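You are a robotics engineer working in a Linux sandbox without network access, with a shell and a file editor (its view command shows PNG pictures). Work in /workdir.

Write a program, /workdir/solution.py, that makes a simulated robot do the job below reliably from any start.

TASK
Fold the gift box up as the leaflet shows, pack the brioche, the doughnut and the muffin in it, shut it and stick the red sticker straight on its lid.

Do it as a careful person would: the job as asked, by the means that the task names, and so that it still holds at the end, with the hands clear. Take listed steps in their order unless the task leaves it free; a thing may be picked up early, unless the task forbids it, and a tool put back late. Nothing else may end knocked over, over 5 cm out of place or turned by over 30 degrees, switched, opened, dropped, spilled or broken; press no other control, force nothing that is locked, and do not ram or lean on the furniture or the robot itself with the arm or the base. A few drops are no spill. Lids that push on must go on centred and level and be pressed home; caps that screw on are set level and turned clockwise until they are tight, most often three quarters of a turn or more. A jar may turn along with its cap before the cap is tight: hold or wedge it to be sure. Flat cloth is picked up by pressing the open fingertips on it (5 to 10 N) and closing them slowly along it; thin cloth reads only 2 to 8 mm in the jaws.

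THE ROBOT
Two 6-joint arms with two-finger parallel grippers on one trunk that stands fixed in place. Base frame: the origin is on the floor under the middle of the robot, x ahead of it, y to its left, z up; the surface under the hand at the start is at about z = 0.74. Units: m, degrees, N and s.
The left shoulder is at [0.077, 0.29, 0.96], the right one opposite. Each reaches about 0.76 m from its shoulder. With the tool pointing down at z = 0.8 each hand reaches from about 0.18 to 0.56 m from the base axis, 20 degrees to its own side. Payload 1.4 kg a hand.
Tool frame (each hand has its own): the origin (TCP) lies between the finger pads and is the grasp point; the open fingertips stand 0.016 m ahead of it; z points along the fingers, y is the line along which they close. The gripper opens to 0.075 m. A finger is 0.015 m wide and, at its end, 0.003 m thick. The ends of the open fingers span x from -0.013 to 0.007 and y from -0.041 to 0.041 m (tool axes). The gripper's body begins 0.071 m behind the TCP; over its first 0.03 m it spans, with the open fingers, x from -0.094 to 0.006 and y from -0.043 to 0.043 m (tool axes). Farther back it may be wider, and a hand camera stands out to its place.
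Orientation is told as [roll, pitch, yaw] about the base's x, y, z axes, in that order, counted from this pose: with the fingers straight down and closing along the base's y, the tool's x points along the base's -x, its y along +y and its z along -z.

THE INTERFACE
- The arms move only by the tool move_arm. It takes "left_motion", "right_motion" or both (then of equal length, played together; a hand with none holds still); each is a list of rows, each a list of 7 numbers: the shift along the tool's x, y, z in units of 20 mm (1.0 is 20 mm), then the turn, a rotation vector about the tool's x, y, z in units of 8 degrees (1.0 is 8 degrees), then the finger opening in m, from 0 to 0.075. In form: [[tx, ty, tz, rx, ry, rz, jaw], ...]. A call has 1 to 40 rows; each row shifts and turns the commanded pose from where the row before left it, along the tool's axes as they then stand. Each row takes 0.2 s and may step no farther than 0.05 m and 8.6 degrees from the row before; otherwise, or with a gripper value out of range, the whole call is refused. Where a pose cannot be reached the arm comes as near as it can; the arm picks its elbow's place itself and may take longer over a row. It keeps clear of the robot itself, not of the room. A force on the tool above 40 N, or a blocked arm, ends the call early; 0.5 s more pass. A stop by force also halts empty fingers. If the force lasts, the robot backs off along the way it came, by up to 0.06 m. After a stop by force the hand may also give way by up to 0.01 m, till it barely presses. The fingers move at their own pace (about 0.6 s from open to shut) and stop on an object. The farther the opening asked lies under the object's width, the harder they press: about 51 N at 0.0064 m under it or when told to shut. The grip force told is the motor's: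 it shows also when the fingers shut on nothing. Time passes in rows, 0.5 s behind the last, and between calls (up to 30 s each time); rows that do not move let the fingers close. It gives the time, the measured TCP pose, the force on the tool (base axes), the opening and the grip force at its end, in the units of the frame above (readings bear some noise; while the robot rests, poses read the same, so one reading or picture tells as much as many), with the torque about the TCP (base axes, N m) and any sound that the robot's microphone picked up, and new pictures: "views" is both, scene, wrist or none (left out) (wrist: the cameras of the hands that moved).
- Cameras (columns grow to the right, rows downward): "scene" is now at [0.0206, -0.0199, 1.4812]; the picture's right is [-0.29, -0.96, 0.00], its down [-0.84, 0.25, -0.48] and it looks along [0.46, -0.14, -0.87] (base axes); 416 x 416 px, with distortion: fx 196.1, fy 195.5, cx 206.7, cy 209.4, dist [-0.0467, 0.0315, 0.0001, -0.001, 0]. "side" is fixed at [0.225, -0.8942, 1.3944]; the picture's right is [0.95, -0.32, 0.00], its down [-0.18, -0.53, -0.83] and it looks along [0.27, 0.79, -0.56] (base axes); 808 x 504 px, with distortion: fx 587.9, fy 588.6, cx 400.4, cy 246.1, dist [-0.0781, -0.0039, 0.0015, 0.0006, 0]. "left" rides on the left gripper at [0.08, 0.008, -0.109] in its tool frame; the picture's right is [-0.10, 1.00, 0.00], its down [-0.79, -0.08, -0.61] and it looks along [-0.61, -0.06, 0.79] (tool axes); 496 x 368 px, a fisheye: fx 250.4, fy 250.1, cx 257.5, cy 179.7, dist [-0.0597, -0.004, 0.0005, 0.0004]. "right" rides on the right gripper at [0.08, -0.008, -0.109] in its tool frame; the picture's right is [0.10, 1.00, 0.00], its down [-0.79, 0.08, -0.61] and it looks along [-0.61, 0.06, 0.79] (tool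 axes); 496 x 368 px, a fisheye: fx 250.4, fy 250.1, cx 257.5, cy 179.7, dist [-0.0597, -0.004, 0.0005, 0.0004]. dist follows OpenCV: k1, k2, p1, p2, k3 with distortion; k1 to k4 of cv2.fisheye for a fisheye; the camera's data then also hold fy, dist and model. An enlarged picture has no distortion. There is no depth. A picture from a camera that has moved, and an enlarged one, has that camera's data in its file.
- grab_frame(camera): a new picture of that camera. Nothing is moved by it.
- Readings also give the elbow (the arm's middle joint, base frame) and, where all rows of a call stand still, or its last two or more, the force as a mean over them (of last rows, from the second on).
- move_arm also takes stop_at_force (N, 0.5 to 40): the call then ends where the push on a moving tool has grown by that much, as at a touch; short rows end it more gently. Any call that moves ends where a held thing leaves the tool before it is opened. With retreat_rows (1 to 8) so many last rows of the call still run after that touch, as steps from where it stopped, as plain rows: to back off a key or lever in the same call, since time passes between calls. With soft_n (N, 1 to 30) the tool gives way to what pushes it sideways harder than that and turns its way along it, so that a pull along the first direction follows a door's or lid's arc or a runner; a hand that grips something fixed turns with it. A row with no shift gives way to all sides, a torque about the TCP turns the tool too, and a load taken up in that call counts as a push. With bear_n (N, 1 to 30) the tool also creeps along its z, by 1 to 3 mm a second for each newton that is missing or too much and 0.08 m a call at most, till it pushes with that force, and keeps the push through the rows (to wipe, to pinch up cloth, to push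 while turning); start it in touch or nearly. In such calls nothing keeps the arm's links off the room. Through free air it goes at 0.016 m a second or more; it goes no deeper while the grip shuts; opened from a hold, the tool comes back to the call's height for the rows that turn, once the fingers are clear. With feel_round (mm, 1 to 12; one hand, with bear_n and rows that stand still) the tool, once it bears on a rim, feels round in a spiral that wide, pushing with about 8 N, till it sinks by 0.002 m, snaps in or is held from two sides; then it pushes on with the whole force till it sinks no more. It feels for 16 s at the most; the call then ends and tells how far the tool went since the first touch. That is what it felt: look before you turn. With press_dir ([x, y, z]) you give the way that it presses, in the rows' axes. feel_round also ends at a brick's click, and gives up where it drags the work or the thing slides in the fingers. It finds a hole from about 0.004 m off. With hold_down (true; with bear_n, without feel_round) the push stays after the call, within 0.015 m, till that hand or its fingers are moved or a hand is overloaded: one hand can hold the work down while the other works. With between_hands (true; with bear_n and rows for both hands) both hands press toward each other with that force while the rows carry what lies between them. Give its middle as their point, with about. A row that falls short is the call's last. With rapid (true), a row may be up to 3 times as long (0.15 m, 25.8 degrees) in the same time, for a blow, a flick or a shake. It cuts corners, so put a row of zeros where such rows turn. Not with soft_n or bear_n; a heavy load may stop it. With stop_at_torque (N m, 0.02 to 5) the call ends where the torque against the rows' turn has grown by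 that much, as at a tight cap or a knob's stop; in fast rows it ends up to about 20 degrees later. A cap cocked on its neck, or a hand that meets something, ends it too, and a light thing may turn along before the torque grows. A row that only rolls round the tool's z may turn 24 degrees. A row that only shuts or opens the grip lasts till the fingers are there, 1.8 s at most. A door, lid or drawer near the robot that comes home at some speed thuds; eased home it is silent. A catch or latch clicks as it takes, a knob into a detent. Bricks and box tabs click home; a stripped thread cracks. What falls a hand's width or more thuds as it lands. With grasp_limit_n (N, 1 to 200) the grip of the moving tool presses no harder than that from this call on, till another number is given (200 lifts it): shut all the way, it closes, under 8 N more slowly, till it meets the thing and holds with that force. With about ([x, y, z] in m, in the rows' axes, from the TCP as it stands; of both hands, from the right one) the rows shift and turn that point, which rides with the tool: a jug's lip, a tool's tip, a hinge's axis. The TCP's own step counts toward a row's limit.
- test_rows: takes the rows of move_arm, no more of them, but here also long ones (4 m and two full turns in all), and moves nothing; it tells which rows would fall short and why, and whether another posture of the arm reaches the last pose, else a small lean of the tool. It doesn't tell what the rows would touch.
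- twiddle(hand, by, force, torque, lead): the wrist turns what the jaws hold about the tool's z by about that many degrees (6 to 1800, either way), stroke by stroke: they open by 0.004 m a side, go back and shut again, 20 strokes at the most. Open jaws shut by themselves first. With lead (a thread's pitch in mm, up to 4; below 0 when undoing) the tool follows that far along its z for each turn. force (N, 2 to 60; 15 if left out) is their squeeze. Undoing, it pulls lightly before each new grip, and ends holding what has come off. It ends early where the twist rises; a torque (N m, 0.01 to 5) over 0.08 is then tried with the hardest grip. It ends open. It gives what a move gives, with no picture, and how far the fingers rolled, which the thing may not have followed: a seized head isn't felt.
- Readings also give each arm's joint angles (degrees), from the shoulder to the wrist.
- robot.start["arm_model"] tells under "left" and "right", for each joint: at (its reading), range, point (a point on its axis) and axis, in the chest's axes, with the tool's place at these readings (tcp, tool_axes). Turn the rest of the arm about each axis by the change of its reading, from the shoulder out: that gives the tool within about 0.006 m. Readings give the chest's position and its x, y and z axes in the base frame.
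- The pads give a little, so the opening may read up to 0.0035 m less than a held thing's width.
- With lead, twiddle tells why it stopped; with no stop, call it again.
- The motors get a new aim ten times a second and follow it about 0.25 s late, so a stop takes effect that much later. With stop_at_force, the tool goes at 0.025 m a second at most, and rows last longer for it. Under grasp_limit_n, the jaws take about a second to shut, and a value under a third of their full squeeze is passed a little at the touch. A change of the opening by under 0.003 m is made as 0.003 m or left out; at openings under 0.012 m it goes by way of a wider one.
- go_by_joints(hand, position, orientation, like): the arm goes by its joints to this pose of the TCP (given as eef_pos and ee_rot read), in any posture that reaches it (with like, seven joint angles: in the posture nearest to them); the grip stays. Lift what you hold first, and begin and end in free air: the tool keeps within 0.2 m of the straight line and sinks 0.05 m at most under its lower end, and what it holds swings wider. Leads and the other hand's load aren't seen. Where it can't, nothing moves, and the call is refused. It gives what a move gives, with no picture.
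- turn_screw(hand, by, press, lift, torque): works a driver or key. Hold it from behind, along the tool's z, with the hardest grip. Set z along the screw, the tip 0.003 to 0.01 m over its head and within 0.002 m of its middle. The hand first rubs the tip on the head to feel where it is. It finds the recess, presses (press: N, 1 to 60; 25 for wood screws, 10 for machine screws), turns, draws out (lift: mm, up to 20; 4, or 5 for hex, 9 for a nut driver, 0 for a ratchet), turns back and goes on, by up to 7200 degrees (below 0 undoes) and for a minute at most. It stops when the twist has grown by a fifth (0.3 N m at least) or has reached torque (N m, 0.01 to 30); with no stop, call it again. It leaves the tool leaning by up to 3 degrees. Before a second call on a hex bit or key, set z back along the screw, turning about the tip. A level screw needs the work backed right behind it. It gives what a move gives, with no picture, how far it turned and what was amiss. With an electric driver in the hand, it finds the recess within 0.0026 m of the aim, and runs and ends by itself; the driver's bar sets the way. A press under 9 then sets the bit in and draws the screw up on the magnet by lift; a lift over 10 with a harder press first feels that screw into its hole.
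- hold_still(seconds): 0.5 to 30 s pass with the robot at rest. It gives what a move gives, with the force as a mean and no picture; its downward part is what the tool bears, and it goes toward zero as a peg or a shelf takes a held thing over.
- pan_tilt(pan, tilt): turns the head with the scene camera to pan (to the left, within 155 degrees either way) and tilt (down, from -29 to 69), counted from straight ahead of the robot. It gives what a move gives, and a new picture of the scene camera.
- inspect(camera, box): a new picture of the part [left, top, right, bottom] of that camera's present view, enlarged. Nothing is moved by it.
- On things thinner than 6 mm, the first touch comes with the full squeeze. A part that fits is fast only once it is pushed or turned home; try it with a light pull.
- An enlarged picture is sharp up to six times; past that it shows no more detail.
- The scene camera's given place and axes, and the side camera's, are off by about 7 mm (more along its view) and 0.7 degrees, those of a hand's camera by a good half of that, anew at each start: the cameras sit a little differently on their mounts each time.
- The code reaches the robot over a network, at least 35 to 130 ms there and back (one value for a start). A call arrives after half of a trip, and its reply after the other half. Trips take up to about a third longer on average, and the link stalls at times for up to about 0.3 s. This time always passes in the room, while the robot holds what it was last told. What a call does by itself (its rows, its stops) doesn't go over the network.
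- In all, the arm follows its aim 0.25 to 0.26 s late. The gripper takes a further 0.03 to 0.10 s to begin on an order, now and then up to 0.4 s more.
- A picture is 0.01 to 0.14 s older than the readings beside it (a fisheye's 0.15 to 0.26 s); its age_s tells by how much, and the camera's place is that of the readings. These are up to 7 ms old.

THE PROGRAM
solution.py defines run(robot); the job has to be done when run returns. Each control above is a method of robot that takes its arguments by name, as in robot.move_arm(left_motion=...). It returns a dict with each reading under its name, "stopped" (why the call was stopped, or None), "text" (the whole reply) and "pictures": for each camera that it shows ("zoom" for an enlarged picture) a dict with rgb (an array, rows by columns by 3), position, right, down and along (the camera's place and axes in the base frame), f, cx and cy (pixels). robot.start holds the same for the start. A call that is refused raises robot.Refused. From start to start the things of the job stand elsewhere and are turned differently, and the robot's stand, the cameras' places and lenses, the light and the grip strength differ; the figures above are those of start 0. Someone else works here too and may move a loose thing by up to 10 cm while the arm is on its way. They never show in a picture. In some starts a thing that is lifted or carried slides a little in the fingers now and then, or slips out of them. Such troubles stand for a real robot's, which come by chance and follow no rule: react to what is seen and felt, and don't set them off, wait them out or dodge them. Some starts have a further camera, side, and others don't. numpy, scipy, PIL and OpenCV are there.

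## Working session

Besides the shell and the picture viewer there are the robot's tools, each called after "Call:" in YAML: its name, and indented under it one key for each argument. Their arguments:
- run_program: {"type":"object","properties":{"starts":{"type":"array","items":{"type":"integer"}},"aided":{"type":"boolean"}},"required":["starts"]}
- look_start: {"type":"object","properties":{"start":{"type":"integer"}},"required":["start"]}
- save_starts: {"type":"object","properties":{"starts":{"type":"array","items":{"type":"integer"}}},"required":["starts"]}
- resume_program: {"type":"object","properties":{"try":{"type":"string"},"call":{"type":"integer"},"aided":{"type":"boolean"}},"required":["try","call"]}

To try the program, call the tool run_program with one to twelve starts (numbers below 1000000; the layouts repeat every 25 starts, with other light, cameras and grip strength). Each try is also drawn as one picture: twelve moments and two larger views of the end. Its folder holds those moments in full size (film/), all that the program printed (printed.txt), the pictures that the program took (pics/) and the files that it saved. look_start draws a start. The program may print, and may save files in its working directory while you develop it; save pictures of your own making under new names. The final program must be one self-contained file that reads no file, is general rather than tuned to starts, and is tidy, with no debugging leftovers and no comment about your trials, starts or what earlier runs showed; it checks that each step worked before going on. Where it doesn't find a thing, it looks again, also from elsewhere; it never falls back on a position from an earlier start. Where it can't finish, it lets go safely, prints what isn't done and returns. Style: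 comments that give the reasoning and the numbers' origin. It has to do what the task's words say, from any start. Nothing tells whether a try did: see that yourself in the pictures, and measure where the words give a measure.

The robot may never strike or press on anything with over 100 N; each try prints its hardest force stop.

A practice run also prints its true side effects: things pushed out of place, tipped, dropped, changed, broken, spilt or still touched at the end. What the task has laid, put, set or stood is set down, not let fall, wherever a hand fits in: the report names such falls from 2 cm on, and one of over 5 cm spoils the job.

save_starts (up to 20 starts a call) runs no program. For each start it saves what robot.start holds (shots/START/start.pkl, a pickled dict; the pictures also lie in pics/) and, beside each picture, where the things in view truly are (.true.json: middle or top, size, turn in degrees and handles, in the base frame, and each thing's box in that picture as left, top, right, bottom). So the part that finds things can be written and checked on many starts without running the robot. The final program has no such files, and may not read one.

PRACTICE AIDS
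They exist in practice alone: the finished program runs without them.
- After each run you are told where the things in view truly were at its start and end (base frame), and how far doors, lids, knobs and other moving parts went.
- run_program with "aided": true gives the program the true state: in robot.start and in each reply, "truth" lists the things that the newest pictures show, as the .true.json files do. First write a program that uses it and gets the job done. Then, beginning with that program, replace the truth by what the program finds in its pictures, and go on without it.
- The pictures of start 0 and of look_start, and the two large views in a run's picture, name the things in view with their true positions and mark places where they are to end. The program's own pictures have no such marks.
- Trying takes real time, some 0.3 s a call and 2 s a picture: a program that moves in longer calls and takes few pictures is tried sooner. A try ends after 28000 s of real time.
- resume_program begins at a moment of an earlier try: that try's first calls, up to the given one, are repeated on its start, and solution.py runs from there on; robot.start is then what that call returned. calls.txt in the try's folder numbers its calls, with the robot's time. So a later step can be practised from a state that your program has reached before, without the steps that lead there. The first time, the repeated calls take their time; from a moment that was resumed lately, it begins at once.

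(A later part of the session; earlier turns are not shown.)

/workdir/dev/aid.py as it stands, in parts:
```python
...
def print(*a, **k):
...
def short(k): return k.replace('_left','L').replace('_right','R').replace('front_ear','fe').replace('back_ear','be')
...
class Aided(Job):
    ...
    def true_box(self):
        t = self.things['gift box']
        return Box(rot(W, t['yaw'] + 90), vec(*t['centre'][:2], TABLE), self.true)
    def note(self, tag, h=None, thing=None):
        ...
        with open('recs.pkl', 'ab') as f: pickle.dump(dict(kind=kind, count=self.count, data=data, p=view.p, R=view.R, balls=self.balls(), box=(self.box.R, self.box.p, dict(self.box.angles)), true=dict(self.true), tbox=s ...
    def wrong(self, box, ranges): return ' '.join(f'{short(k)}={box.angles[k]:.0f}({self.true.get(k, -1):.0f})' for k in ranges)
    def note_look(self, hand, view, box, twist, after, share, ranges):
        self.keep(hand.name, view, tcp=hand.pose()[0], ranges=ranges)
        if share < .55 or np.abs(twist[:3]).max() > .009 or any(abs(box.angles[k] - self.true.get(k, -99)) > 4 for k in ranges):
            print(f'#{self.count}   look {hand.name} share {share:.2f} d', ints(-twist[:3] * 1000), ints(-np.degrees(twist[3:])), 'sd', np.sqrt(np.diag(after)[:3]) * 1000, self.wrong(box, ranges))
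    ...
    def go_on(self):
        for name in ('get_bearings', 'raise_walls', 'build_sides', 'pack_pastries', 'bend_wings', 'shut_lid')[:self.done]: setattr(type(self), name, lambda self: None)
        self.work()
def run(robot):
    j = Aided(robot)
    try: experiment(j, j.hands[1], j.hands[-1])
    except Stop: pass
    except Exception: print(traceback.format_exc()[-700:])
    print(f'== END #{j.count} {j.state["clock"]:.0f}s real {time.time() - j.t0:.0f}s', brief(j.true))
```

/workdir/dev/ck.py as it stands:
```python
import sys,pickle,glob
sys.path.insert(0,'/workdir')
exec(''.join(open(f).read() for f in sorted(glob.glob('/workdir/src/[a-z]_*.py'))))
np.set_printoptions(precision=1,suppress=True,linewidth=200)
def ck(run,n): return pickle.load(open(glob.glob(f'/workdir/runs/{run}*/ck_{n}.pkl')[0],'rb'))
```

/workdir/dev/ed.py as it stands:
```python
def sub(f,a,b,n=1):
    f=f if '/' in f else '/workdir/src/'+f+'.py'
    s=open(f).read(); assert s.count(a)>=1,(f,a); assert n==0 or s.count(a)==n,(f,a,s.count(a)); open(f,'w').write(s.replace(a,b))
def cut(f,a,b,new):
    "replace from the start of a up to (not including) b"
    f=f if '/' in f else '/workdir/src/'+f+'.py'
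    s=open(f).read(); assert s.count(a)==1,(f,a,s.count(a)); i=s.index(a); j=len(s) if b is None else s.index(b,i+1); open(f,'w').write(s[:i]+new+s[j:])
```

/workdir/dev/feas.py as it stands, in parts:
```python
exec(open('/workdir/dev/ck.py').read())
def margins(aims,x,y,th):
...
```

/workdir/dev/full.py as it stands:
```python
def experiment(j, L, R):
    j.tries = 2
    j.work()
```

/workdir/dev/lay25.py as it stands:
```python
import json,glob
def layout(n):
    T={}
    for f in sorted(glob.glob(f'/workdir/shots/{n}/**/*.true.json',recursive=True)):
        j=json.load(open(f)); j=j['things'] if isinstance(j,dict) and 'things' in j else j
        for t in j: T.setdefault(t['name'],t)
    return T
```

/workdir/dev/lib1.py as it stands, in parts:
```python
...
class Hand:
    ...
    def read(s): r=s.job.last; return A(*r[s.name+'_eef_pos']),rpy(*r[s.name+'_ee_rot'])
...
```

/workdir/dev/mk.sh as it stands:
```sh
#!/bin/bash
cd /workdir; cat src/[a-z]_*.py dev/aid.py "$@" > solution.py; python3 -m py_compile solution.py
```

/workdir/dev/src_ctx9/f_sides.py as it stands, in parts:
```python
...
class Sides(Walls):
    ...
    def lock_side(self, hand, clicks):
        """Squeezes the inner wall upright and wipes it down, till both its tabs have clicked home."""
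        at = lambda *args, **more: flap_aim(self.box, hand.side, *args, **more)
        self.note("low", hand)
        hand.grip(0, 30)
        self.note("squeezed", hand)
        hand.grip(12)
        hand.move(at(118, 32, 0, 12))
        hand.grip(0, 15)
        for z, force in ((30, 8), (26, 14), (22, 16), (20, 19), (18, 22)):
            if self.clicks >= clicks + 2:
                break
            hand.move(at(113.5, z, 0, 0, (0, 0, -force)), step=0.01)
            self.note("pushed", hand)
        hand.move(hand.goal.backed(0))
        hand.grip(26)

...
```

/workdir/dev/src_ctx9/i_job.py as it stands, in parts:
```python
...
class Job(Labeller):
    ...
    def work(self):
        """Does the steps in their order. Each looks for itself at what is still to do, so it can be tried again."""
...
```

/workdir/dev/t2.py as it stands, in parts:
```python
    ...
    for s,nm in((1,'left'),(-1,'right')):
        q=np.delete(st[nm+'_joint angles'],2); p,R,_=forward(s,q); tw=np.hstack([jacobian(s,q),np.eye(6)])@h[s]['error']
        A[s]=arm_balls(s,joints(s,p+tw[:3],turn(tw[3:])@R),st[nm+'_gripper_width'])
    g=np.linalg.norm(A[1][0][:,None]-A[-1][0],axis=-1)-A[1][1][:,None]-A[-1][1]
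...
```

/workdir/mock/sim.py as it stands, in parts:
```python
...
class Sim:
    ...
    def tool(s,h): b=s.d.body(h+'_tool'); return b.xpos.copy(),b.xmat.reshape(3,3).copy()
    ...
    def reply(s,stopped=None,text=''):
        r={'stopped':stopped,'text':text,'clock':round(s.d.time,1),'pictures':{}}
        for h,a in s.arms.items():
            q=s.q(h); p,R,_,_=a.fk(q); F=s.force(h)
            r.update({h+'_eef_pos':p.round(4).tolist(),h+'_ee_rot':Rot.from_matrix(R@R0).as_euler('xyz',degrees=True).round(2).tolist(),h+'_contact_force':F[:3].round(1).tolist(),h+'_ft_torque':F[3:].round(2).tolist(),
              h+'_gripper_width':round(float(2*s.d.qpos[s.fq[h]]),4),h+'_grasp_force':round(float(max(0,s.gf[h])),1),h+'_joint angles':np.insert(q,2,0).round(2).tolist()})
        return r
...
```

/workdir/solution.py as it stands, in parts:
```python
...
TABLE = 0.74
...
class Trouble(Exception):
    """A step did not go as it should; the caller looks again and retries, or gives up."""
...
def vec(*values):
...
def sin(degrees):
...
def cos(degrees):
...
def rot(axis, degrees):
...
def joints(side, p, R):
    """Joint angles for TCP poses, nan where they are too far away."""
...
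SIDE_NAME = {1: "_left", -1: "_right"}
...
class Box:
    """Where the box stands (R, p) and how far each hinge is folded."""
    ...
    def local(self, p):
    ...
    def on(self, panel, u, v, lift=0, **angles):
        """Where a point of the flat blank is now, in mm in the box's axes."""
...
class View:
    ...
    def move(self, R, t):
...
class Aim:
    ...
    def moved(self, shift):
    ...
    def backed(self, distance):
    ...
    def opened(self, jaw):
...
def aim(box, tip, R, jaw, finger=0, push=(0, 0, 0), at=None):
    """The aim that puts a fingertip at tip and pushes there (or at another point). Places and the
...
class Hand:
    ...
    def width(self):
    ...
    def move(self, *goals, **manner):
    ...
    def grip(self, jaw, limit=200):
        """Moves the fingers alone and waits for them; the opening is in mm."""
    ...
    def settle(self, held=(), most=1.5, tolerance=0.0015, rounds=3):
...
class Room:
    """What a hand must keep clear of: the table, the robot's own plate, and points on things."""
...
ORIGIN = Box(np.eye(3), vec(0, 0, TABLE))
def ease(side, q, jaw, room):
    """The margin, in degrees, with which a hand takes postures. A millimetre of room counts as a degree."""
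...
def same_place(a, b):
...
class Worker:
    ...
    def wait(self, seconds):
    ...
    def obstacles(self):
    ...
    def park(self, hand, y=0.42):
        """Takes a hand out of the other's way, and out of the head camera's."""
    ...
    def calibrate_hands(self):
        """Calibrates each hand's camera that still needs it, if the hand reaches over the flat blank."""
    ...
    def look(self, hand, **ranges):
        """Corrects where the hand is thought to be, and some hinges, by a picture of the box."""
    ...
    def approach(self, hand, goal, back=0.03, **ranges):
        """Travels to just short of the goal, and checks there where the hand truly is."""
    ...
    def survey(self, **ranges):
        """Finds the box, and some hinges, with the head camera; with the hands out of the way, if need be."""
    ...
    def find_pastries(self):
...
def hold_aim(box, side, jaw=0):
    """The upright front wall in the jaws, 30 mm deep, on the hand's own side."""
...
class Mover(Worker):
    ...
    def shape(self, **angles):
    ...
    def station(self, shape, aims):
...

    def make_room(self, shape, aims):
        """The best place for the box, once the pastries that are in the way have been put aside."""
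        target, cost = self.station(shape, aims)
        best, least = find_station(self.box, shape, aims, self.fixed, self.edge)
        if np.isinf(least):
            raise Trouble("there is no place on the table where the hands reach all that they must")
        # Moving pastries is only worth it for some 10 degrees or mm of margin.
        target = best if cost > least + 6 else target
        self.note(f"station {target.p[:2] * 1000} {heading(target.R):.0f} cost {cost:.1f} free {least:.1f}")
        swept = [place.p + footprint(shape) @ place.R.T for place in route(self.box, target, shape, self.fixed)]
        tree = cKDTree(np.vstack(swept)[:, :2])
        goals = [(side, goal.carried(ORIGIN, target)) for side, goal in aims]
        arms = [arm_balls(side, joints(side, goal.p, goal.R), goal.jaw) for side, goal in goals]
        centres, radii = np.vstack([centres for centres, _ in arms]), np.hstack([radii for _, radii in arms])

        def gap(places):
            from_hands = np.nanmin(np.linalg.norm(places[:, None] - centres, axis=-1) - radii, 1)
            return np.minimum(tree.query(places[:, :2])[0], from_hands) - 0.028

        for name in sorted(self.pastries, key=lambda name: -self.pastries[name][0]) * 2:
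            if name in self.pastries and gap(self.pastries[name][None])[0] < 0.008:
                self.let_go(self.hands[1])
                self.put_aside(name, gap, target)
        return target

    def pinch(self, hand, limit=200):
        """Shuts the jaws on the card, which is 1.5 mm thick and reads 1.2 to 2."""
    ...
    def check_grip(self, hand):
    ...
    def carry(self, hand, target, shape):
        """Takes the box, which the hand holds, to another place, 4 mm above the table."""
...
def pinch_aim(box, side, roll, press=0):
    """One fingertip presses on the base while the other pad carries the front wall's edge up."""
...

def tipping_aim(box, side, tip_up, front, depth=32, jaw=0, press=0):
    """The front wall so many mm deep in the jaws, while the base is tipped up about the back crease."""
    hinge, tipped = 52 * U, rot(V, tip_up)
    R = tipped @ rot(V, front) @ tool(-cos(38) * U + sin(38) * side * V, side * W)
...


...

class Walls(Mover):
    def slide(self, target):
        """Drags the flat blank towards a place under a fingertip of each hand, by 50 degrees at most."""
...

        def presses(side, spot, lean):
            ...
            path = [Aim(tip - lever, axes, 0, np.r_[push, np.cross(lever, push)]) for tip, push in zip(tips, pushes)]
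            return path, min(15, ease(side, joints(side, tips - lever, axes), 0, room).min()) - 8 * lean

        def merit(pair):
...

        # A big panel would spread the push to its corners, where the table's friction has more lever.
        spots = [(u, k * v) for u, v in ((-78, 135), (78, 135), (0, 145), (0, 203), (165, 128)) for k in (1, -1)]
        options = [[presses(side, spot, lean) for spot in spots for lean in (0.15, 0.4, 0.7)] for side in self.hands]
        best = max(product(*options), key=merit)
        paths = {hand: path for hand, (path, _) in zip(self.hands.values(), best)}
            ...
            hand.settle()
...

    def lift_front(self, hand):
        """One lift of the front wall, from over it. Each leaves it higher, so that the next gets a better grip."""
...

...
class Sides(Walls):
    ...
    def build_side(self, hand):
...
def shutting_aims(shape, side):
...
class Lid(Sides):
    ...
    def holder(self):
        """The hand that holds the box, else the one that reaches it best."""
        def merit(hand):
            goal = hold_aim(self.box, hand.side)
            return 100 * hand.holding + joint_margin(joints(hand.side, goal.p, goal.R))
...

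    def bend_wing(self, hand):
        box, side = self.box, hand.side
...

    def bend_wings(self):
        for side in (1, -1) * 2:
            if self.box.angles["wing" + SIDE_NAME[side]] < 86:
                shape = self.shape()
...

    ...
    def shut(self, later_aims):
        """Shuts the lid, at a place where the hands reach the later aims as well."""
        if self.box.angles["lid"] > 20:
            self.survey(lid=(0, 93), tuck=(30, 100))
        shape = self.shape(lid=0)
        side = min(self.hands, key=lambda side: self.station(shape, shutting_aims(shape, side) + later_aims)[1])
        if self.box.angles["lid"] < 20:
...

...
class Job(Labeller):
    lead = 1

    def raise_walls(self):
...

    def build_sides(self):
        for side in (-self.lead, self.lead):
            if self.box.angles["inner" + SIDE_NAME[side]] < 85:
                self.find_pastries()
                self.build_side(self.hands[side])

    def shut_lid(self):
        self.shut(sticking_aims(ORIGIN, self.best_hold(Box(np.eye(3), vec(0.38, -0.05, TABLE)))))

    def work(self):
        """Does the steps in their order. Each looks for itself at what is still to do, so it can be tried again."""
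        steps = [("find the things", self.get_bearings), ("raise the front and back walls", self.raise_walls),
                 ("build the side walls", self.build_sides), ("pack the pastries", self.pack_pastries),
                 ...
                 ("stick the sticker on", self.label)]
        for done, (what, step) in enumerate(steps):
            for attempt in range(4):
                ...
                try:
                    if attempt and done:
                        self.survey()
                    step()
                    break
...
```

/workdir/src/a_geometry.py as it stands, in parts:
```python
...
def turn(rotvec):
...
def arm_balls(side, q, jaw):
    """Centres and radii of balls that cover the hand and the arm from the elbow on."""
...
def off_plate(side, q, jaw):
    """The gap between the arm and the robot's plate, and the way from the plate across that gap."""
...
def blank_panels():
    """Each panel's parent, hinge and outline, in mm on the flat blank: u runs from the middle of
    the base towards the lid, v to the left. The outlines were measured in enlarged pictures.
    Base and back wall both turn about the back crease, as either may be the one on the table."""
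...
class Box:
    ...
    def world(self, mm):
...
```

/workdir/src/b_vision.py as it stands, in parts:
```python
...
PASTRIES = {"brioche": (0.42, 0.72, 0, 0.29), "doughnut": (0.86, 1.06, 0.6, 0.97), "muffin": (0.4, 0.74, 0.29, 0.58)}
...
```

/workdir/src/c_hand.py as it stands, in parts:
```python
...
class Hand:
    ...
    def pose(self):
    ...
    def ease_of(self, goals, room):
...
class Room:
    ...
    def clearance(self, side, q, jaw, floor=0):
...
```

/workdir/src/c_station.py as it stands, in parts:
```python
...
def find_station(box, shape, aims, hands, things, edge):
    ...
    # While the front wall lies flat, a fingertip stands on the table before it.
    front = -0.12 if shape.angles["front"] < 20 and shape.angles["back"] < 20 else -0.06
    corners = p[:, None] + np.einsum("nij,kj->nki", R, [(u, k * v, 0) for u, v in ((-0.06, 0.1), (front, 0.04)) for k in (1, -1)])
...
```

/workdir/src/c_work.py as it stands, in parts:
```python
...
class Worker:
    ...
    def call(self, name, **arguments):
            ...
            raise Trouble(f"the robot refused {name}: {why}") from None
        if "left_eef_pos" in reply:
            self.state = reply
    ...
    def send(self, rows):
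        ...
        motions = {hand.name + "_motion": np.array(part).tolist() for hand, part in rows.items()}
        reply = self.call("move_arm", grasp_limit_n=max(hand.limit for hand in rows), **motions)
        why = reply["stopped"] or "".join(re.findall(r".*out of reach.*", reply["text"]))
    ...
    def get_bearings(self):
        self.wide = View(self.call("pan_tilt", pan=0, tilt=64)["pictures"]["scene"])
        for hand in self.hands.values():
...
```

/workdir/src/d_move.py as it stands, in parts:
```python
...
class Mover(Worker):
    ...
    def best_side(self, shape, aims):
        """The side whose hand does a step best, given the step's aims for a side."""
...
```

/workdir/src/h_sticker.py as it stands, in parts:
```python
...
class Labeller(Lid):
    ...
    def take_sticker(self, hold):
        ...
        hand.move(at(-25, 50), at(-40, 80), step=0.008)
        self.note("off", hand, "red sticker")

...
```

```bash
cd /workdir && python3 - <<'E'
exec(open('dev/ed.py').read())
e='e_walls'
cut(e,"def tipping_aim(","class Walls",'''def over_aim(box, side, press=0):
    """The open jaws upright across the front wall's edge. While the wall lies flat, the push goes to
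    the outer fingertip too, which has to get under the edge."""
    start = pinch_aim(box, side, 0)
    tips = box.local(start.p) - 16 * W - 2.5 * U
    return aim(box, tips, box.R.T @ start.R, 75, 0, -press * W, at=tips + (15 if box.angles["front"] < 5 else 33) * U)


def lifting_aims(side):
    lifted = Box(ORIGIN.R, ORIGIN.p, {"front": 20})
    return [(side, over_aim(ORIGIN, side, 24)), (side, over_aim(ORIGIN, side).backed(0.03)), (side, pinch_aim(lifted, side, 36))]


def tipping_aim(box, side, tip_up, front, depth=32, jaw=0, press=0):
    """The front wall so many mm deep in the jaws, while the base is tipped up about the back crease."""
    R = rot(V, tip_up + front) @ tool(-cos(38) * U + sin(38) * side * V, side * W)
    tip = box.on("front", depth - 108, 100 * side, base=-tip_up, front=front)
    return aim(box, tip, R, jaw, 0, -press * W, at=82 * U + 90 * side * V)


def grasp_aim(box, side, jaw=0):
    """The front wall in the jaws. A wall that is still near the table is drawn up as they close."""
    tip_up, front = -box.angles["base"], box.angles["front"]
    return tipping_aim(box, side, tip_up, front if tip_up > 15 else max(front, 66), jaw=jaw)


def pin_aim(box, side, force=0):
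    """Shut fingers press the back wall on the table, leaning out of the front wall's way."""
    return aim(box, (84, 98 * side, 1.5), tool(W + 0.5 * side * V, -side * U), 0, 0, -force * W)


def tipping_aims(side):
    return [(side, tipping_aim(ORIGIN, side, 0, 66, jaw=62).backed(0.03)), (side, tipping_aim(ORIGIN, side, 78, 26)),
            (side, tipping_aim(ORIGIN, side, 55, 0, 74, 75)), (-side, pin_aim(ORIGIN, -side))]


''')
sub(e,"return path, min(15, ease(side, joints(side, tips - lever, axes), 0, room).min()) - 8 * lean","return path, min(15, self.hands[side].ease_of(path, room).min()) - 8 * lean")
cut(e,"        spots = [(u, k * v) for u, v in ((-78, 135)","        best = max(product(*options)","""        spots, leans = [(78, 135), (0, 145), (0, 203), (165, 128), (-78, 135)], (0.15, 0.4, 0.7)
        if box.angles["front"] > 3:
            spots, leans = spots[:-1], leans[:-1]
        options = [[presses(side, (u, k * v), lean) for u, v in spots for k in (1, -1) for lean in leans] for side in self.hands]
""")
cut(e,"    def lift_front(self, hand):",None,'''    def slide_to(self, aims):
        """Slides the blank to where the aims for one of the hands are reached best. Returns that hand."""
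        side = self.best_side(self.shape(), aims)
        for _ in range(7):
            target = self.make_room(self.shape(), aims(side))
            if same_place(target, self.box):
                break
            self.slide(target)
        return self.hands[side]

    def lift_front(self, hand):
        """One lift of the front wall, from over it. Each leaves it higher, so that the next gets a better grip."""
        box, side = self.box, hand.side
        flat, start = box.angles["front"] < 4, over_aim(box, side)
        self.approach(hand, start)
        hand.move(start.backed(0.008))
        hand.settle()
        self.look(hand)
        hand.move(over_aim(box, side, 24), step=0.01)
        hand.grip(0, 9)
        self.note("shut", hand)
        hand.move(*[pinch_aim(box, side, roll, 22).opened(0) for roll in np.linspace(0, 22 if flat else 36, 8)[1:]], step=0.01)
        self.note("rolled", hand)
        if not flat:
            self.wait(2)
        hand.jaw = min(0.075, hand.width() + 0.003)
        hand.move(hand.goal.moved(0.005 * W).opened(hand.jaw), start.moved(0.05 * W + 0.005 * box.R[:, 0]))

    def raise_front(self):
        self.survey(front=(0, 75))
        if self.box.angles["front"] < 40:
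            hand = self.slide_to(lifting_aims)
            self.calibrate_hands()
            self.park(self.hands[-hand.side])
        for lifts in range(12):
            # From 26 degrees on a finger fits under the wall; more is safer.
            if self.box.angles["front"] > (40 if lifts < 7 else 26):
                return
            self.lift_front(hand)
            self.survey(front=(0, 75))
        raise Trouble("the front wall stays down")

    def grasp_front(self, hand):
        start = grasp_aim(self.box, hand.side, 62).moved(self.box.R @ vec(-0.004, 0, -0.002))
        self.approach(hand, start)
        hand.move(start)
        hand.settle()
        hand.move(grasp_aim(self.box, hand.side), step=0.002, grip=15)
        self.pinch(hand)
        self.note("grasped", hand)

    def pin_back(self, hand):
        at = lambda *args: pin_aim(self.box, hand.side, *args)
        self.approach(hand, at(), 0.025)
        hand.move(at().backed(0.006))
        hand.settle()
        hand.move(at(), at(12), step=0.01)

    def bend_back(self, hand):
        """Nothing gets a grip on the flat lid, so the base is turned over it, by the front wall."""
        side, other, angles = hand.side, self.hands[-hand.side], self.box.angles
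        at = lambda *args, **more: tipping_aim(self.box, side, *args, **more)
        bent = angles["back"] - angles["base"]
        if bent < 15:
            self.park(hand)
            self.pin_back(other)
            self.grasp_front(hand)
        else:
            self.grasp_front(hand)
            hand.move(at(bent, max(angles["front"], 66 - bent)), step=0.015)
            angles.update(base=-bent, back=0)
            self.carry(hand, self.station(self.shape(), tipping_aims(side)[1:])[0], self.shape())
            self.pin_back(other)
        hand.move(*[at(*way) for way in ((12, 66), (28, 57), (45, 46), (62, 36), (78, 26)) if way[0] > bent - 10], step=0.015)
        self.box.angles.update(base=-40, back=0, front=50)
        hand.settle(most=3)
        self.wait(3)
        self.note("first", hand)
        self.check_grip(hand)
        # The front crease would give before the back one goes farther, so the jaws now take the base with it.
        hand.lag = np.zeros(6)
        hand.move(at(60, 30), at(42, 33))
        hand.grip(75)
        hand.move(at(55, 0, 74, 75), step=0.015)
        hand.settle()
        self.note("deep", hand)
        self.pinch(hand, 15)
        hand.move(at(70, 0, 74), grip=200)
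        self.note("70", hand)
        other.move(other.goal.backed(0.03), step=0.015)
        self.box.angles.update(base=-80, front=15)
        self.park(other)
        hand.move(at(88, 0, 74))
        aims = [(side, tipping_aim(ORIGIN, side, tip_up, 0, 74)) for tip_up in (88, 153)]
        self.carry(hand, self.station(self.shape(), aims)[0], self.shape())
        hand.move(at(95, 0, 74, press=6), at(120, 0, 74, press=6), at(140, 0, 74, press=8), at(151, 0, 74, press=9))
        hand.settle([W], 5, 0.004, 1)
        self.wait(6)
        self.note("held", hand)
        hand.lag = np.zeros(6)
        hand.move(at(120, 0, 74, press=4), at(90, 0, 74, press=1))
        hand.grip(60)
        self.note("open", hand)
        hand.move(at(88, 15, 32, 60), step=0.015)
        self.pinch(hand)
        self.note("shallow", hand)

    def set_front(self, hand):
        """Lays the base down again, which lifts the lid, and bends the front wall for good."""
        side = hand.side
        at = lambda *args, **more: tipping_aim(self.box, side, *args, **more)
        tipped = self.box.angles["base"] < -15
        aims = [(side, tipping_aim(ORIGIN, side, *way)) for way in ((0, 88), (0, 136), (88, 0))[:2 + tipped]]
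        self.carry(hand, self.station(self.shape(base=0, front=88, back=30), aims)[0], self.shape())
        hand.move(*[at(60, 30), at(30, 60)] * tipped, at(0, 88, press=3), step=0.02)
        self.box.angles.update(base=0, front=80, back=63, lid=3)
        hand.settle([W])
        self.note("down", hand)
        hand.move(at(0, 100, press=5), at(0, 118, press=6), at(0, 136, press=7))
        hand.settle([W], 4, 0.003, 1)
        self.wait(5)
        self.note("over", hand)
        hand.lag = np.zeros(6)
        hand.move(at(0, 110, press=4), at(0, 82, press=1))
        hand.grip(40)
        hand.move(hand.goal.moved(0.045 * W))
        self.park(hand)

    def raise_back(self):
        self.survey(base=(-96, 0), back=(0, 90), front=(0, 100))
        angles = self.box.angles
        # Either the base or the lid lies on the table.
        angles["base" if angles["back"] > -angles["base"] else "back"] = 0
        if angles["back"] - angles["base"] < 15:
            angles.update(base=0, back=0)
            hand = self.slide_to(tipping_aims)
        else:
            hand = self.handiest(lambda side: [grasp_aim(self.box, side, 62).backed(0.03), grasp_aim(self.box, side)])
        # The lid's weight opens the crease by 20 degrees when it is the lid that stands up.
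        if angles["back"] < 52 and angles["base"] > -76:
            self.bend_back(hand)
        else:
            self.grasp_front(hand)
        self.set_front(hand)
        self.survey(back=(30, 90), front=(45, 100), lid=(-9, 24))
        if self.box.angles["back"] < 52 or self.box.angles["front"] < 65:
            raise Trouble("the front and back walls do not stand")
''')
sub('d_move','''    def make_room(self, shape, aims):''','''    def handiest(self, goals):
        """The hand that reaches its goals best where the box stands now."""
        room = Room(self.obstacles())
        return max(self.hands.values(), key=lambda hand: hand.ease_of(goals(hand.side), room).min())

    def make_room(self, shape, aims):''')
cut('g_lid',"        def merit(hand):\n            goal = hold_aim","    def bend_wing(self",'''        holding = [hand for hand in self.hands.values() if hand.holding]
        return holding[0] if holding else self.handiest(lambda side: [hold_aim(self.box, side, 40).backed(0.045), hold_aim(self.box, side)])

''')
sub('g_lid',"side = min(self.hands, key=lambda side: self.station(shape, shutting_aims(shape, side) + later_aims)[1])","side = self.best_side(shape, lambda side: shutting_aims(shape, side) + later_aims)")
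sub('g_lid',"""    def bend_wings(self):
""","""    def bend_wings(self):
        self.survey(wing_left=(0, 110), wing_right=(0, 110))
""")
sub('g_lid',"""        if self.box.angles["lid"] > 20:
            self.survey(lid=(0, 93), tuck=(30, 100))
""","""        self.survey(lid=(0, 93), tuck=(0, 100))
""")
j='i_job'
cut(j,"    lead = 1\n","    def shut_lid(self):",'''    def build_sides(self):
        self.survey()
        holder = self.holder()
        for side in (-holder.side, holder.side):
            if self.box.angles["inner" + SIDE_NAME[side]] < 85:
                self.find_pastries()
                self.build_side(self.hands[side])

''')
cut(j,"        steps = [(","        for done, (what","""        steps = [("find the things", self.get_bearings), ("raise the front wall", self.raise_front),
                 ("raise the back wall", self.raise_back), ("build the side walls", self.build_sides),
                 ("pack the pastries", self.pack_pastries), ("bend the lid's wings", self.bend_wings),
                 ("shut the lid", self.shut_lid), ("stick the sticker on", self.label)]
""")
sub(j,"""                    if attempt and done:
                        self.survey()
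""","")
sub('dev/aid.py',"('get_bearings', 'raise_walls', 'build_sides'","('get_bearings', 'raise_front', 'raise_back', 'build_sides'")
sub('dev/aid.py',"""        return Box(rot(W, t['yaw'] + 90), vec(*t['centre'][:2], TABLE), self.true)""",
"""        R, b = rot(W, t['yaw'] + 90), t['tilt'] if t['tilt'] > 8 else 0
        return Box(R, vec(*t['centre'][:2], TABLE) - R[:, 0] * .052 * (1 - cos(b)), {**self.true, 'base': -b, 'back': self.true.get('back', 0) - b})""")
sub('dev/aid.py',"""    def wrong(self, box, ranges): return ' '.join(f'{short(k)}={box.angles[k]:.0f}({self.true.get(k, -1):.0f})' for k in ranges)""",
"""    def truly(self, k): return self.true_box().angles[k] if 'gift box' in self.things else 0
    def wrong(self, box, ranges): return ' '.join(f'{short(k)}={box.angles[k]:.0f}({self.truly(k):.0f})' for k in ranges)""")
sub('dev/aid.py',"self.true.get(k, -99)) > 4","self.truly(k)) > 5",2)
sub('dev/aid.py',"print(traceback.format_exc()[-700:])","print('CRASH', ' < '.join(f'{f.name}:{f.lineno}' for f in traceback.extract_tb(__import__('sys').exc_info()[2])[:0:-1]), traceback.format_exc().strip().split('\\n')[-1])")
E
grep -n "plate_gap\|ease(\|isnan\|within_range\|command_for\|tipped_up\|raising_aims\|self.lead" src/*.py dev/aid.py; dev/mk.sh dev/full.py; python3 -m pyflakes solution.py 2>/dev/null | head; ls mock; sed -n 1,40p mock/sim.py | cut -c1-200
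```

```text
src/a_geometry.py:132:def within_range(side, q, p, R):
src/c_hand.py:105:        return within_range(self.side, q, p - twist[:3], turn(-twist[3:]) @ R)
src/c_hand.py:107:    def ease(self, p, R, jaw, room, wrench=None):
src/c_hand.py:123:        return self.ease(p, R, max(goal.jaw for goal in goals), room)
src/c_station.py:30:        ease = hands[side].ease(p[good] + R[good] @ (goal.p - ORIGIN.p), R[good] @ goal.R, goal.jaw, room, wrench)
src/c_work.py:97:    def release(self):
src/i_job.py:32:                    self.release()
ears.pkl
f2.py
feas.py
h.py
s1.pkl
s2.pkl
s3.pkl
s4.pkl
sim.py
sol.py
t1.py
t2.py
t3.py
t4.py
"""My own rough stand-in for the robot and the box (development only)."""
import numpy as np, mujoco, pickle, json, glob, cv2
from scipy.spatial.transform import Rotation as Rot
from scipy.spatial import ConvexHull
G={'__name__':'sim'}; exec("import numpy as np,cv2\nfrom scipy.spatial.transform import Rotation as Rot\ndef A(*v): return np.array(v,float)\ndef unit(v): v=np.asarray(v,float); return v/np.linalg.nor
PANELS,HINGES,Arm,A=G['PANELS'],G['HINGES'],G['Arm'],G['A']
R0=np.diag([-1.,1,-1]); K6=[0,1,3,4,5,6]
def s_(v): return ' '.join('%.6g'%x for x in np.ravel(v))
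def quat(R): return Rot.from_matrix(R).as_quat()[[3,0,1,2]]
def layout(n):
    T={}
    for f in sorted(glob.glob(f'/workdir/shots/{n%25}/pics/*.true.json')):
        for t in json.load(open(f)).get('things',[]): T.setdefault(t['name'],t)
    return T
class Refused(Exception): pass
class Sim:
    Refused=Refused
    def __init__(s,n=21,seed=0,box=None,mu=(0.35,0.35,0.8,0.9),iso=True,err=1.0,keep=0.565,pastries=None,edge=None):
        s.rng=rng=np.random.default_rng(seed); s.iso=iso; s.keep=keep
        st=pickle.load(open(f'/workdir/shots/{n%25}/start.pkl','rb')); T=layout(n); s.T=T
        s.edge=edge or round((T['brioche']['centre'][0]-0.095)/0.05)*0.05
        b=T['gift box']; box=box or (*b['centre'][:2],b['yaw']+90)
        meshes=[]; 
        def mesh(name,pts): meshes.append(f'<mesh name="{name}" vertex="{s_(pts)}"/>'); return name
        mt,mc,mf,mp=mu; s.arms={}; s.off={}; arms=''; act=''; eq=''
        for h in('left','right'):
            M=st['arm_model'][h]; a=s.arms[h]=Arm(M,A(*st['chest position'])); s.off[h]=rng.normal(0,0.7*err,6)*A(1,.6,.6,1.5,1.5,1.5)
            x=''; pt=a.pt; wr=a.tcp+a.R@A(-0.0445,0,-0.17)
            ends=[(pt[0],pt[1],0.04),(pt[1],pt[2],0.035),(pt[2],pt[3],0.035),(pt[3],pt[4],0.033),(pt[4],wr,0.03),None]
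            for i in range(6):
                com=pt[i] if i==5 else (ends[i][0]+ends[i][1])/2
                x+=f'<body name="{h}{i}" gravcomp="1"><inertial pos="{s_(com)}" mass="{[.3,1.2,1,.4,.4,.5][i]}" diaginertia=".002 .002 .002"/><joint name="{h}{i}" pos="{s_(pt[i])}" axis="{s_(a.ax[i])}
                if ends[i] and i>0: x+=f'<geom name="{h}_link{i}" class="{h}" type="capsule" fromto="{s_(ends[i][:2])}" size="{ends[i][2]}"/>'
                act+=f'<position name="{h}{i}" joint="{h}{i}" kp="{[80,80,80,10,10,10][i]}" kv="{[5,5,5,1,1,1][i]}"/>'
            x+=f'<body name="{h}_tool" gravcomp="1" pos="{s_(a.tcp)}" quat="{s_(quat(a.R))}"><inertial pos="0 0 -.05" mass=".1" diaginertia="1e-4 1e-4 1e-4"/>'
            x+=f'<geom name="{h}_body" class="{h}" type="box" pos="-.044 0 -.086" size=".05 .043 .015"/><geom name="{h}_motor" class="{h}" type="cylinder" fromto="-.0445 0 -.1 -.0445 0 -.17" size=".03
            x+=f'<geom name="{h}_rod" class="{h}" type="capsule" fromto="-.02 0 -.125 .085 0 -.122" size=".008"/><geom name="{h}_cam" class="{h}" type="box" pos=".09 {.008 if h=="left" else -.008} -.1
            for sg,nm in((1,'p'),(-1,'m')):
                x+=f'<body name="{h}_f{nm}" gravcomp="1"><inertial pos="0 0 -.03" mass=".08" diaginertia="1e-4 1e-4 1e-4"/><joint name="{h}_f{nm}" type="slide" axis="0 {sg} 0" range="0 .0375" armature
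                lv=[(16,-5,3),(-4,-20,7),(-22,-40,11),(-46,-92,17),(-68,-92,22)]
```

```bash
cd /workdir && python3 - <<'E'
exec(open('dev/ed.py').read())
sub('c_station','''front = -0.12 if shape.angles["front"] < 20 and shape.angles["back"] < 20 else -0.06''','''front = -0.12 if max(abs(shape.angles[name]) for name in ("front", "back", "base")) < 20 else -0.06''')
E
cat > dev/fake.py <<'E'
"""kinematic dry run: python3 dev/fake.py layout..."""
exec(open('/workdir/dev/ck.py').read()); exec(open('/workdir/dev/lay25.py').read())
import time,traceback
class FakeRobot:
    class Refused(Exception): pass
    def __init__(s):
        s.pose={1:(vec(.31,.12,.955),np.diag([-1.,1,-1])),-1:(vec(.29,-.16,1.02),np.diag([-1.,1,-1]))}; s.jaw={1:.075,-1:.075}; s.clock=0; s.start=s.reply(); s.worst={}
    def reply(s):
        r={'text':'','stopped':None,'clock':s.clock}
        for k,n in ((1,'left'),(-1,'right')):
            p,R=s.pose[k]; r[n+'_eef_pos']=list(p); r[n+'_ee_rot']=list(Rotation.from_matrix(R@np.diag([-1,1,-1])).as_euler('xyz',degrees=True))
            r[n+'_joint angles']=list(np.insert(joints(k,p,R),2,0)); r[n+'_gripper_width']=max(s.jaw[k],.0015); r[n+'_contact_force']=[0,0,0]
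        return r
    def hold_still(s,seconds): s.clock+=seconds; return s.reply()
    def move_arm(s,left_motion=None,right_motion=None,**k):
        rows={k:m for k,m in ((1,left_motion),(-1,right_motion)) if m}
        for i in range(len(next(iter(rows.values())))):
            for k,m in rows.items():
                p,R=s.pose[k]; r=np.array(m[i]); assert np.linalg.norm(r[:3])*.02<=.05 and np.linalg.norm(r[3:6])*8<=8.6 and 0<=r[6]<=.075,r
                s.pose[k]=(p+R@r[:3]*.02,R@turn(np.radians(r[3:6]*8))); s.jaw[k]=r[6]
            s.clock+=.2
            for k in rows: s.job.watch(k)
        s.clock+=.6; return s.reply()
class Fake(Job):
    def __init__(s,n):
        s.T=layout(n); r=FakeRobot(); r.job=s; super().__init__(r); s.world={k:vec(*s.T[k]['centre'][:2],TABLE+.024) for k in PASTRIES}; s.bad={}; s.t0=time.time()
    def watch(s,k):
        h=s.hands[k]
        if s.box is None or h.goal.wrench.any(): return
        q=joints(k,*s.robot.pose[k]); c,r=arm_balls(-k,joints(-k,*s.robot.pose[-k]),s.robot.jaw[-k]); jaw=s.robot.jaw[k]
        for name,g in (('things',Room(s.obstacles()).clearance(k,q,jaw)),('arm',Room(np.zeros((1,3)),(c,r)).clearance(k,q,jaw)-.01),('plate',off_plate(k,q,jaw)[0])):
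            if g<0:
                f=[f.name for f in traceback.extract_stack() if f.name not in('move','send','call','move_arm','watch','<module>','work','approach','settle')]; key=(name,h.name[0],*f[-2:]); s.bad[key]=min(s.bad.get(key,0),round(g*1000))
    def note(s,tag,h=None,thing=None):
        if tag.startswith(('station','taken','hold ','spots')) and s.verbose: print('   ',tag)
        if tag.startswith('station'): s.costs.append((s.done,tag.split('cost')[1].split()[0]))
        if tag.startswith('taken'): s.carried=thing; s.moves+=1
        if tag=='put': s.world[s.carried]=vec(*h.pose()[0][:2],TABLE+.024)
        if tag=='rolled': s.box.angles['front']+=22
        if tag=='squeezed': s.clicks+=2
        if tag=='slid': s.slides+=1
    def note_step(s,done,what,attempt):
        s.done=done
        if s.verbose: print(f'== {what} {attempt} {s.robot.clock:.0f}s cpu {time.time()-s.t0:.0f}')
        if attempt: raise KeyboardInterrupt
    def note_trouble(s): print('   at',' < '.join(f.name for f in traceback.extract_tb(sys.exc_info()[2])[:0:-1]))
    def note_pastry(s,*a): pass
    def look(s,hand,**k): pass
    def calibrate(s,hand): hand.calibrated=True
    def survey(s,**k): s.box=Box(s.box.R,s.box.p,s.box.angles)
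    def head_view(s,*a): return None
    def hand_view(s,*a): return None
    def spot_sticker(s,hand,frame,*a): return frame
    def find_blank(s): b=s.T['gift box']; s.box=Box(rot(W,b['yaw']+90),vec(*b['centre'][:2],TABLE))
    def find_sticker(s): t=s.T['red sticker']; s.sticker=Box(rot(W,t['yaw']+90),vec(*t['centre']))
    def call(s,name,**k):
        if name=='pan_tilt': return {'pictures':{'scene':None}}
        return super().call(name,**k)
View=lambda p:None
def map_table(view):
    e=J.T['brioche']['centre'][0]-.095; l=J.T['brioche']['centre'][1]+.105
    foot=np.array([(e+.46,y,TABLE) for y in np.arange(-.2,.17,.015)])
    return e,l,(foot[:,None]+np.arange(0,.26,.02)[:,None]*vec(.5,0,1)).reshape(-1,3)
def find_pastry(view,name,near,half): return J.world[name].copy(),1
def fit_sticker(view,frame,*a): return frame,1
for n in sys.argv[1:]:
    if n=='v': continue
    J=Fake(int(n)); J.verbose='v' in sys.argv; J.costs=[]; J.moves=J.slides=0; print('#### layout',n)
    try: J.work()
    except KeyboardInterrupt: pass
    print(f'  {J.robot.clock:.0f}s cpu {time.time()-J.t0:.0f} pastry moves {J.moves} slides {J.slides} costs',' '.join(f'{a}:{b}' for a,b in J.costs)); print('  bad',J.bad,flush=True)
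E
export OMP_NUM_THREADS=1 OPENBLAS_NUM_THREADS=1; (timeout 500 python3 dev/fake.py v 18 > dev/f1.txt 2>&1 &); timeout 500 python3 dev/fake.py 23 > dev/f2.txt 2>&1; sleep 5; cat dev/f1.txt dev/f2.txt | cut -c1-400
```

```text
#### layout 23
Trying to build the side walls: there is no place on the table where the hands reach all that they must.
   at make_room < move_box < build_side < build_sides
  309s cpu 20 pastry moves 3 slides 3 costs 1:8.7 2:10.5 2:8.2 2:6.0 2:0.0 3:8.3
  bad {}
```

```bash
cd /workdir && sleep 30; cat dev/f1.txt | cut -c1-400
```

```text
#### layout 18
== find the things 0 0s cpu 0
== raise the front wall 0 16s cpu 0
    station [347. -84.] 31 cost 0.0 free 0.0
== raise the back wall 0 42s cpu 5
    station [ 354. -100.] 0 cost 5.5 free 5.4
    spots [array([ 78., 137.]), array([  -1., -203.])] 17
    station [ 354. -100.] 0 cost 0.0 free 0.0
== build the side walls 0 134s cpu 11
    station [426. -60.] -7 cost 17.0 free 9.7
    taken muffin -15
    taken doughnut -90
    station [426.  60.] 7 cost 9.0 free 8.0
== pack the pastries 0 327s cpu 16
    station [426.  60.] 7 cost 0.0 free 0.0
    taken doughnut -90
    taken brioche -75
    taken muffin -15
== bend the lid's wings 0 402s cpu 20
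    station [426.  60.] 7 cost 0.0 free 0.0
    station [426.  60.] 7 cost 0.1 free 0.1
== shut the lid 0 456s cpu 23
    station [342. -40.] -15 cost 9.1 free 9.1
== stick the sticker on 0 533s cpu 26
    hold (-1, -10)
Done.
  591s cpu 27 pastry moves 5 slides 1 costs 1:0.0 2:5.5 2:0.0 3:17.0 3:9.0 4:0.0 5:0.0 5:0.1 6:9.1
  bad {('arm', 'r', 'label', 'place_sticker'): -6}
```

```bash
cd /workdir && cat > dev/fakeall.sh <<'E'
#!/bin/bash
cd /workdir; export OMP_NUM_THREADS=1 OPENBLAS_NUM_THREADS=1
python3 dev/fake.py ${1:-0 1 2 3 4 5 6 7 8 9 10 11 12} > dev/f1.txt 2>&1 &
python3 dev/fake.py ${2:-13 14 15 16 17 18 19 20 21 22 23 24} > dev/f2.txt 2>&1; wait
cat dev/f1.txt dev/f2.txt | tr '\n' ' ' | sed 's/####/\n/g; s/Done\.//g; s/pastry moves/pm/g; s/  */ /g; s/bad {}//g' | tr -d "'" | cut -c1-330
E
chmod +x dev/fakeall.sh; dev/fakeall.sh; echo; python3 - <<'E'
exec(open('dev/lay25.py').read())
print([ (n,round(layout(n)['brioche']['centre'][0]-.095,2),round(layout(n)['brioche']['centre'][1]+.105,2),[round(x,2) for x in layout(n)['red sticker']['centre'][:2]]) for n in range(25)])
E
```

```text
 layout 0 606s cpu 25 pm 5 slides 2 costs 1:6.5 1:0.7 2:5.5 2:0.0 3:28.7 3:4.8 4:0.0 5:0.0 5:1.5 6:14.6 bad {(things, r, label, take_sticker): -1, (arm, r, label, place_sticker): -6} 
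 layout 1 610s cpu 32 pm 5 slides 2 costs 1:5.4 1:0.1 2:8.1 2:1.6 3:20.8 3:7.1 4:0.0 5:0.0 5:1.6 6:9.7 bad {(things, r, label, take_sticker): -27, (things, r, take_sticker, grip): -24} 
 layout 2 644s cpu 36 pm 6 slides 3 costs 1:6.7 1:0.1 2:33.3 2:9.5 2:3.4 3:15.7 3:6.1 4:0.0 5:0.0 5:1.6 6:7.5 bad {(plate, r, take_sticker, travel): -1, (things, r, label, take_sticker): -2, (plate, r, label, take_sticker): -10, (arm, r, label, place_sticker): -5, (arm, r, park, travel): -4} 
 layout 3 622s cpu 37 pm 6 slides 2 costs 1:6.0 1:0.2 2:22.1 2:1.6 3:10.8 3:24.0 4:0.0 5:0.0 5:3.8 6:10.0 bad {(things, r, roll_side, travel): -1, (plate, r, label, take_sticker): -2, (things, r, label, take_sticker): -3} 
 layout 4 619s cpu 33 pm 6 slides 2 costs 1:5.1 1:0.0 2:5.5 2:0.0 3:43.6 3:4.8 4:0.0 5:0.0 5:1.5 6:7.3 bad {(things, r, label, take_sticker): -4, (arm, r, label, place_sticker): -6, (arm, r, park, travel): -25} 
 layout 5 633s cpu 35 pm 6 slides 3 costs 1:6.5 1:0.2 2:24.0 2:8.9 2:3.0 3:10.8 3:20.2 4:0.0 5:0.0 5:3.8 6:9.6 bad {(things, r, label, take_sticker): -12, (things, r, take_sticker, grip): -6} 
 layout 6 613s cpu 27 pm 6 slides 2 costs 1:13.8 1:0.0 2:4.6 2:0.0 3:11.2 3:4.9 4:0.1 5:0.1 5:0.1 6:7.8 bad {(things, r, fold_ear, travel): -8, (things, r, build_side, fold_ear): -7, (arm, r, label, place_sticker): -6} 
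 layout 7 648s cpu 31 pm 7 slides 2 costs 1:5.2 1:0.2 2:8.3 2:1.6 3:39.9 3:16.4 4:0.0 5:0.0 5:1.6 6:9.3 bad {(arm, r, label, place_sticker): -6} 
 layout 8 642s cpu 31 pm 6 slides 3 costs 1:4.9 1:0.1 2:7.5 2:4.5 2:0.0 3:16.4 3:26.0 4:0.0 5:0.0 5:1.6 6:9.3 bad {(things, r, fold_ear, travel): -8, (things, r, build_side, fold_ear): -15, (arm, r, label, place_sticker): -6} 
 layout 9 615s cpu 30 pm 6 slides 2 costs 1:6.1 1:0.0 2:4.9 2:0.0 3:15.6 3:25.8 4:0.0 5:0.0 5:4.3 6:13.2 bad {(things, r, roll_side, travel): 0, (things, r, build_side, roll_side): -3, (things, r, label, take_sticker): -2, (arm, r, label, place_sticker): -9} 
 layout 10 621s cpu 28 pm 6 slides 2 costs 1:7.8 1:0.0 2:6.7 2:2.3 3:11.5 3:18.4 4:4.7 4:4.7 5:0.8 5:4.6 6:8.3 bad {(things, r, build_side, fold_ear): -11, (things, r, bend_wings, bend_wing): -2, (arm, r, label, place_sticker): -6} 
 layout 11 614s cpu 24 pm 5 slides 2 costs 1:6.1 1:0.1 2:6.1 2:0.5 3:13.1 3:38.3 4:0.0 5:0.0 5:1.6 6:14.2 bad {(things, r, fold_ear, travel): -9, (things, r, build_side, fold_ear): -13, (things, r, label, take_sticker): -1, (arm, r, label, place_sticker): -5} 
 layout 12 656s cpu 31 pm 8 slides 2 costs 1:19.5 1:2.9 2:29.0 2:11.1 3:10.8 3:4.6 4:0.0 5:0.0 5:0.0 6:8.0 bad {(things, l, take, grip): -8, (things, l, put_aside, set_down): -3, (things, l, pack, take): 0, (things, r, label, take_sticker): -1, (arm, r, label, place_sticker): -6} 
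 layout 13 581s cpu 29 pm 5 slides 1 costs 1:0.2 2:5.6 2:0.0 3:45.2 3:17.7 4:0.0 5:0.0 5:1.6 6:11.1 bad {(things, r, label, take_sticker): -16, (things, r, take_sticker, grip): -10} 
 layout 14 612s cpu 30 pm 6 slides 2 costs 1:4.5 1:0.0 2:4.9 2:0.0 3:18.1 3:19.6 4:0.0 5:0.0 5:3.8 6:9.0 bad {(things, r, fold_ear, travel): -1, (things, r, build_side, fold_ear): -7, (arm, r, label, place_sticker): -6} 
 layout 15 606s cpu 25 pm 5 slides 2 costs 1:4.9 1:0.1 2:5.9 2:0.0 3:32.2 3:7.1 4:0.0 5:0.0 5:1.6 6:16.0 bad {(things, r, label, take_sticker): -21, (things, r, take_sticker, grip): -16} 
 layout 16 Trying to build the side walls: there is no place on the table where the hands reach all that they must. at make_room < move_box < build_side < build_sides 269s cpu 19 pm 2 slides 2 costs 1:5.0 1:0.0 2:4.8 2:0.1 3:21.4  
 layout 17 618s cpu 28 pm 6 slides 2 costs 1:6.7 1:0.1 2:6.9 2:0.2 3:19.1 3:5.3 4:0.0 5:0.0 5:4.3 6:8.7 bad {(things, r, fold_ear, travel): -9, (things, r, build_side, fold_ear): -8, (arm, r, label, place_sticker): -6} 
 layout 18 591s cpu 29 pm 5 slides 1 costs 1:0.0 2:5.5 2:0.0 3:17.0 3:9.0 4:0.0 5:0.0 5:0.1 6:9.1 bad {(arm, r, label, place_sticker): -6} 
 layout 19 620s cpu 33 pm 6 slides 3 costs 1:6.7 1:0.3 2:30.2 2:4.9 2:0.7 3:7.3 3:31.5 4:4.2 4:4.2 5:0.0 5:4.3 6:9.7 bad {(things, r, label, take_sticker): -11, (things, r, take_sticker, grip): -5} 
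 layout 20 623s cpu 29 pm 6 slides 3 costs 1:6.1 1:1.0 2:17.2 2:4.9 2:0.7 3:7.3 3:37.9 4:3.6 5:1.7 5:4.8 6:9.8 bad {(things, r, roll_side, travel): -10, (things, r, build_side, roll_side): -2, (things, r, label, take_sticker): -24, (things, r, take_sticker, grip): -12} 
 layout 21 592s cpu 22 pm 5 slides 2 costs 1:6.1 1:0.0 2:5.3 2:0.1 3:11.4 3:19.1 4:0.0 5:0.1 5:0.1 6:14.8 bad {(things, r, fold_ear, travel): -8, (things, r, build_side, fold_ear): -10, (things, r, label, take_sticker): -1, (arm, r, label, place_sticker): -5} 
 layout 22 593s cpu 22 pm 5 slides 2 costs 1:8.5 1:1.8 2:5.1 2:0.0 3:12.0 3:12.5 4:0.0 5:0.1 5:0.1 6:14.8 bad {(things, r, label, take_sticker): -1, (arm, r, label, place_sticker): -7} 
 layout 23 Trying to build the side walls: there is no place on the table where the hands reach all that they must. at make_room < move_box < build_side < build_sides 309s cpu 18 pm 3 slides 3 costs 1:8.7 2:10.5 2:8.2 2:6.0 2:0.0 3:8.3  
 layout 24 944s cpu 23 pm 25 slides 3 costs 1:29.5 1:16.7 1:13.0 2:7.0 2:0.0 3:10.2 3:27.4 4:0.0 5:0.0 5:0.1 6:28.9 bad {(things, l, take, grip): -8, (things, l, put_aside, set_down): -8, (things, l, put_aside, take): -2, (things, r, label, take_sticker): -1, (arm, r, label, place_sticker): -5} 

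[(0, 0.3, 0.3, [0.41, -0.46]), (1, 0.15, 0.3, [0.22, -0.48]), (2, 0.15, 0.35, [0.23, -0.38]), (3, 0.15, 0.4, [0.28, -0.38]), (4, 0.2, 0.3, [0.27, -0.43]), (5, 0.15, 0.4, [0.4, -0.4]), (6, 0.25, 0.3, [0.5, -0.35]), (7, 0.15, 0.3, [0.43, -0.41]), (8, 0.2, 0.35, [0.47, -0.39]), (9, 0.25, 0.45, [0.47, -0.35]), (10, 0.25, 0.4, [0.53, -0.26]), (11, 0.3, 0.3, [0.47, -0.47]), (12, 0.15, 0.25, [0.37, -0.49]), (13, 0.25, 0.35, [0.33, -0.45]), (14, 0.25, 0.45, [0.52, -0.26]), (15, 0.3, 0.25, [0.35, -0.51]), (16, 0.25, 0.45, [0.31, -0.35]), (17, 0.25, 0.35, [0.5, -0.32]), (18, 0.2, 0.3, [0.47, -0.45]), (19, 0.2, 0.3, [0.3, -0.38]), (20, 0.2, 0.3, [0.27, -0.36]), (21, 0.3, 0.4, [0.53, -0.35]), (22, 0.3, 0.35, [0.5, -0.39]), (23, 0.2, 0.4, [0.35, -0.28]), (24, 0.35, 0.3, [0.57, -0.36])]
```

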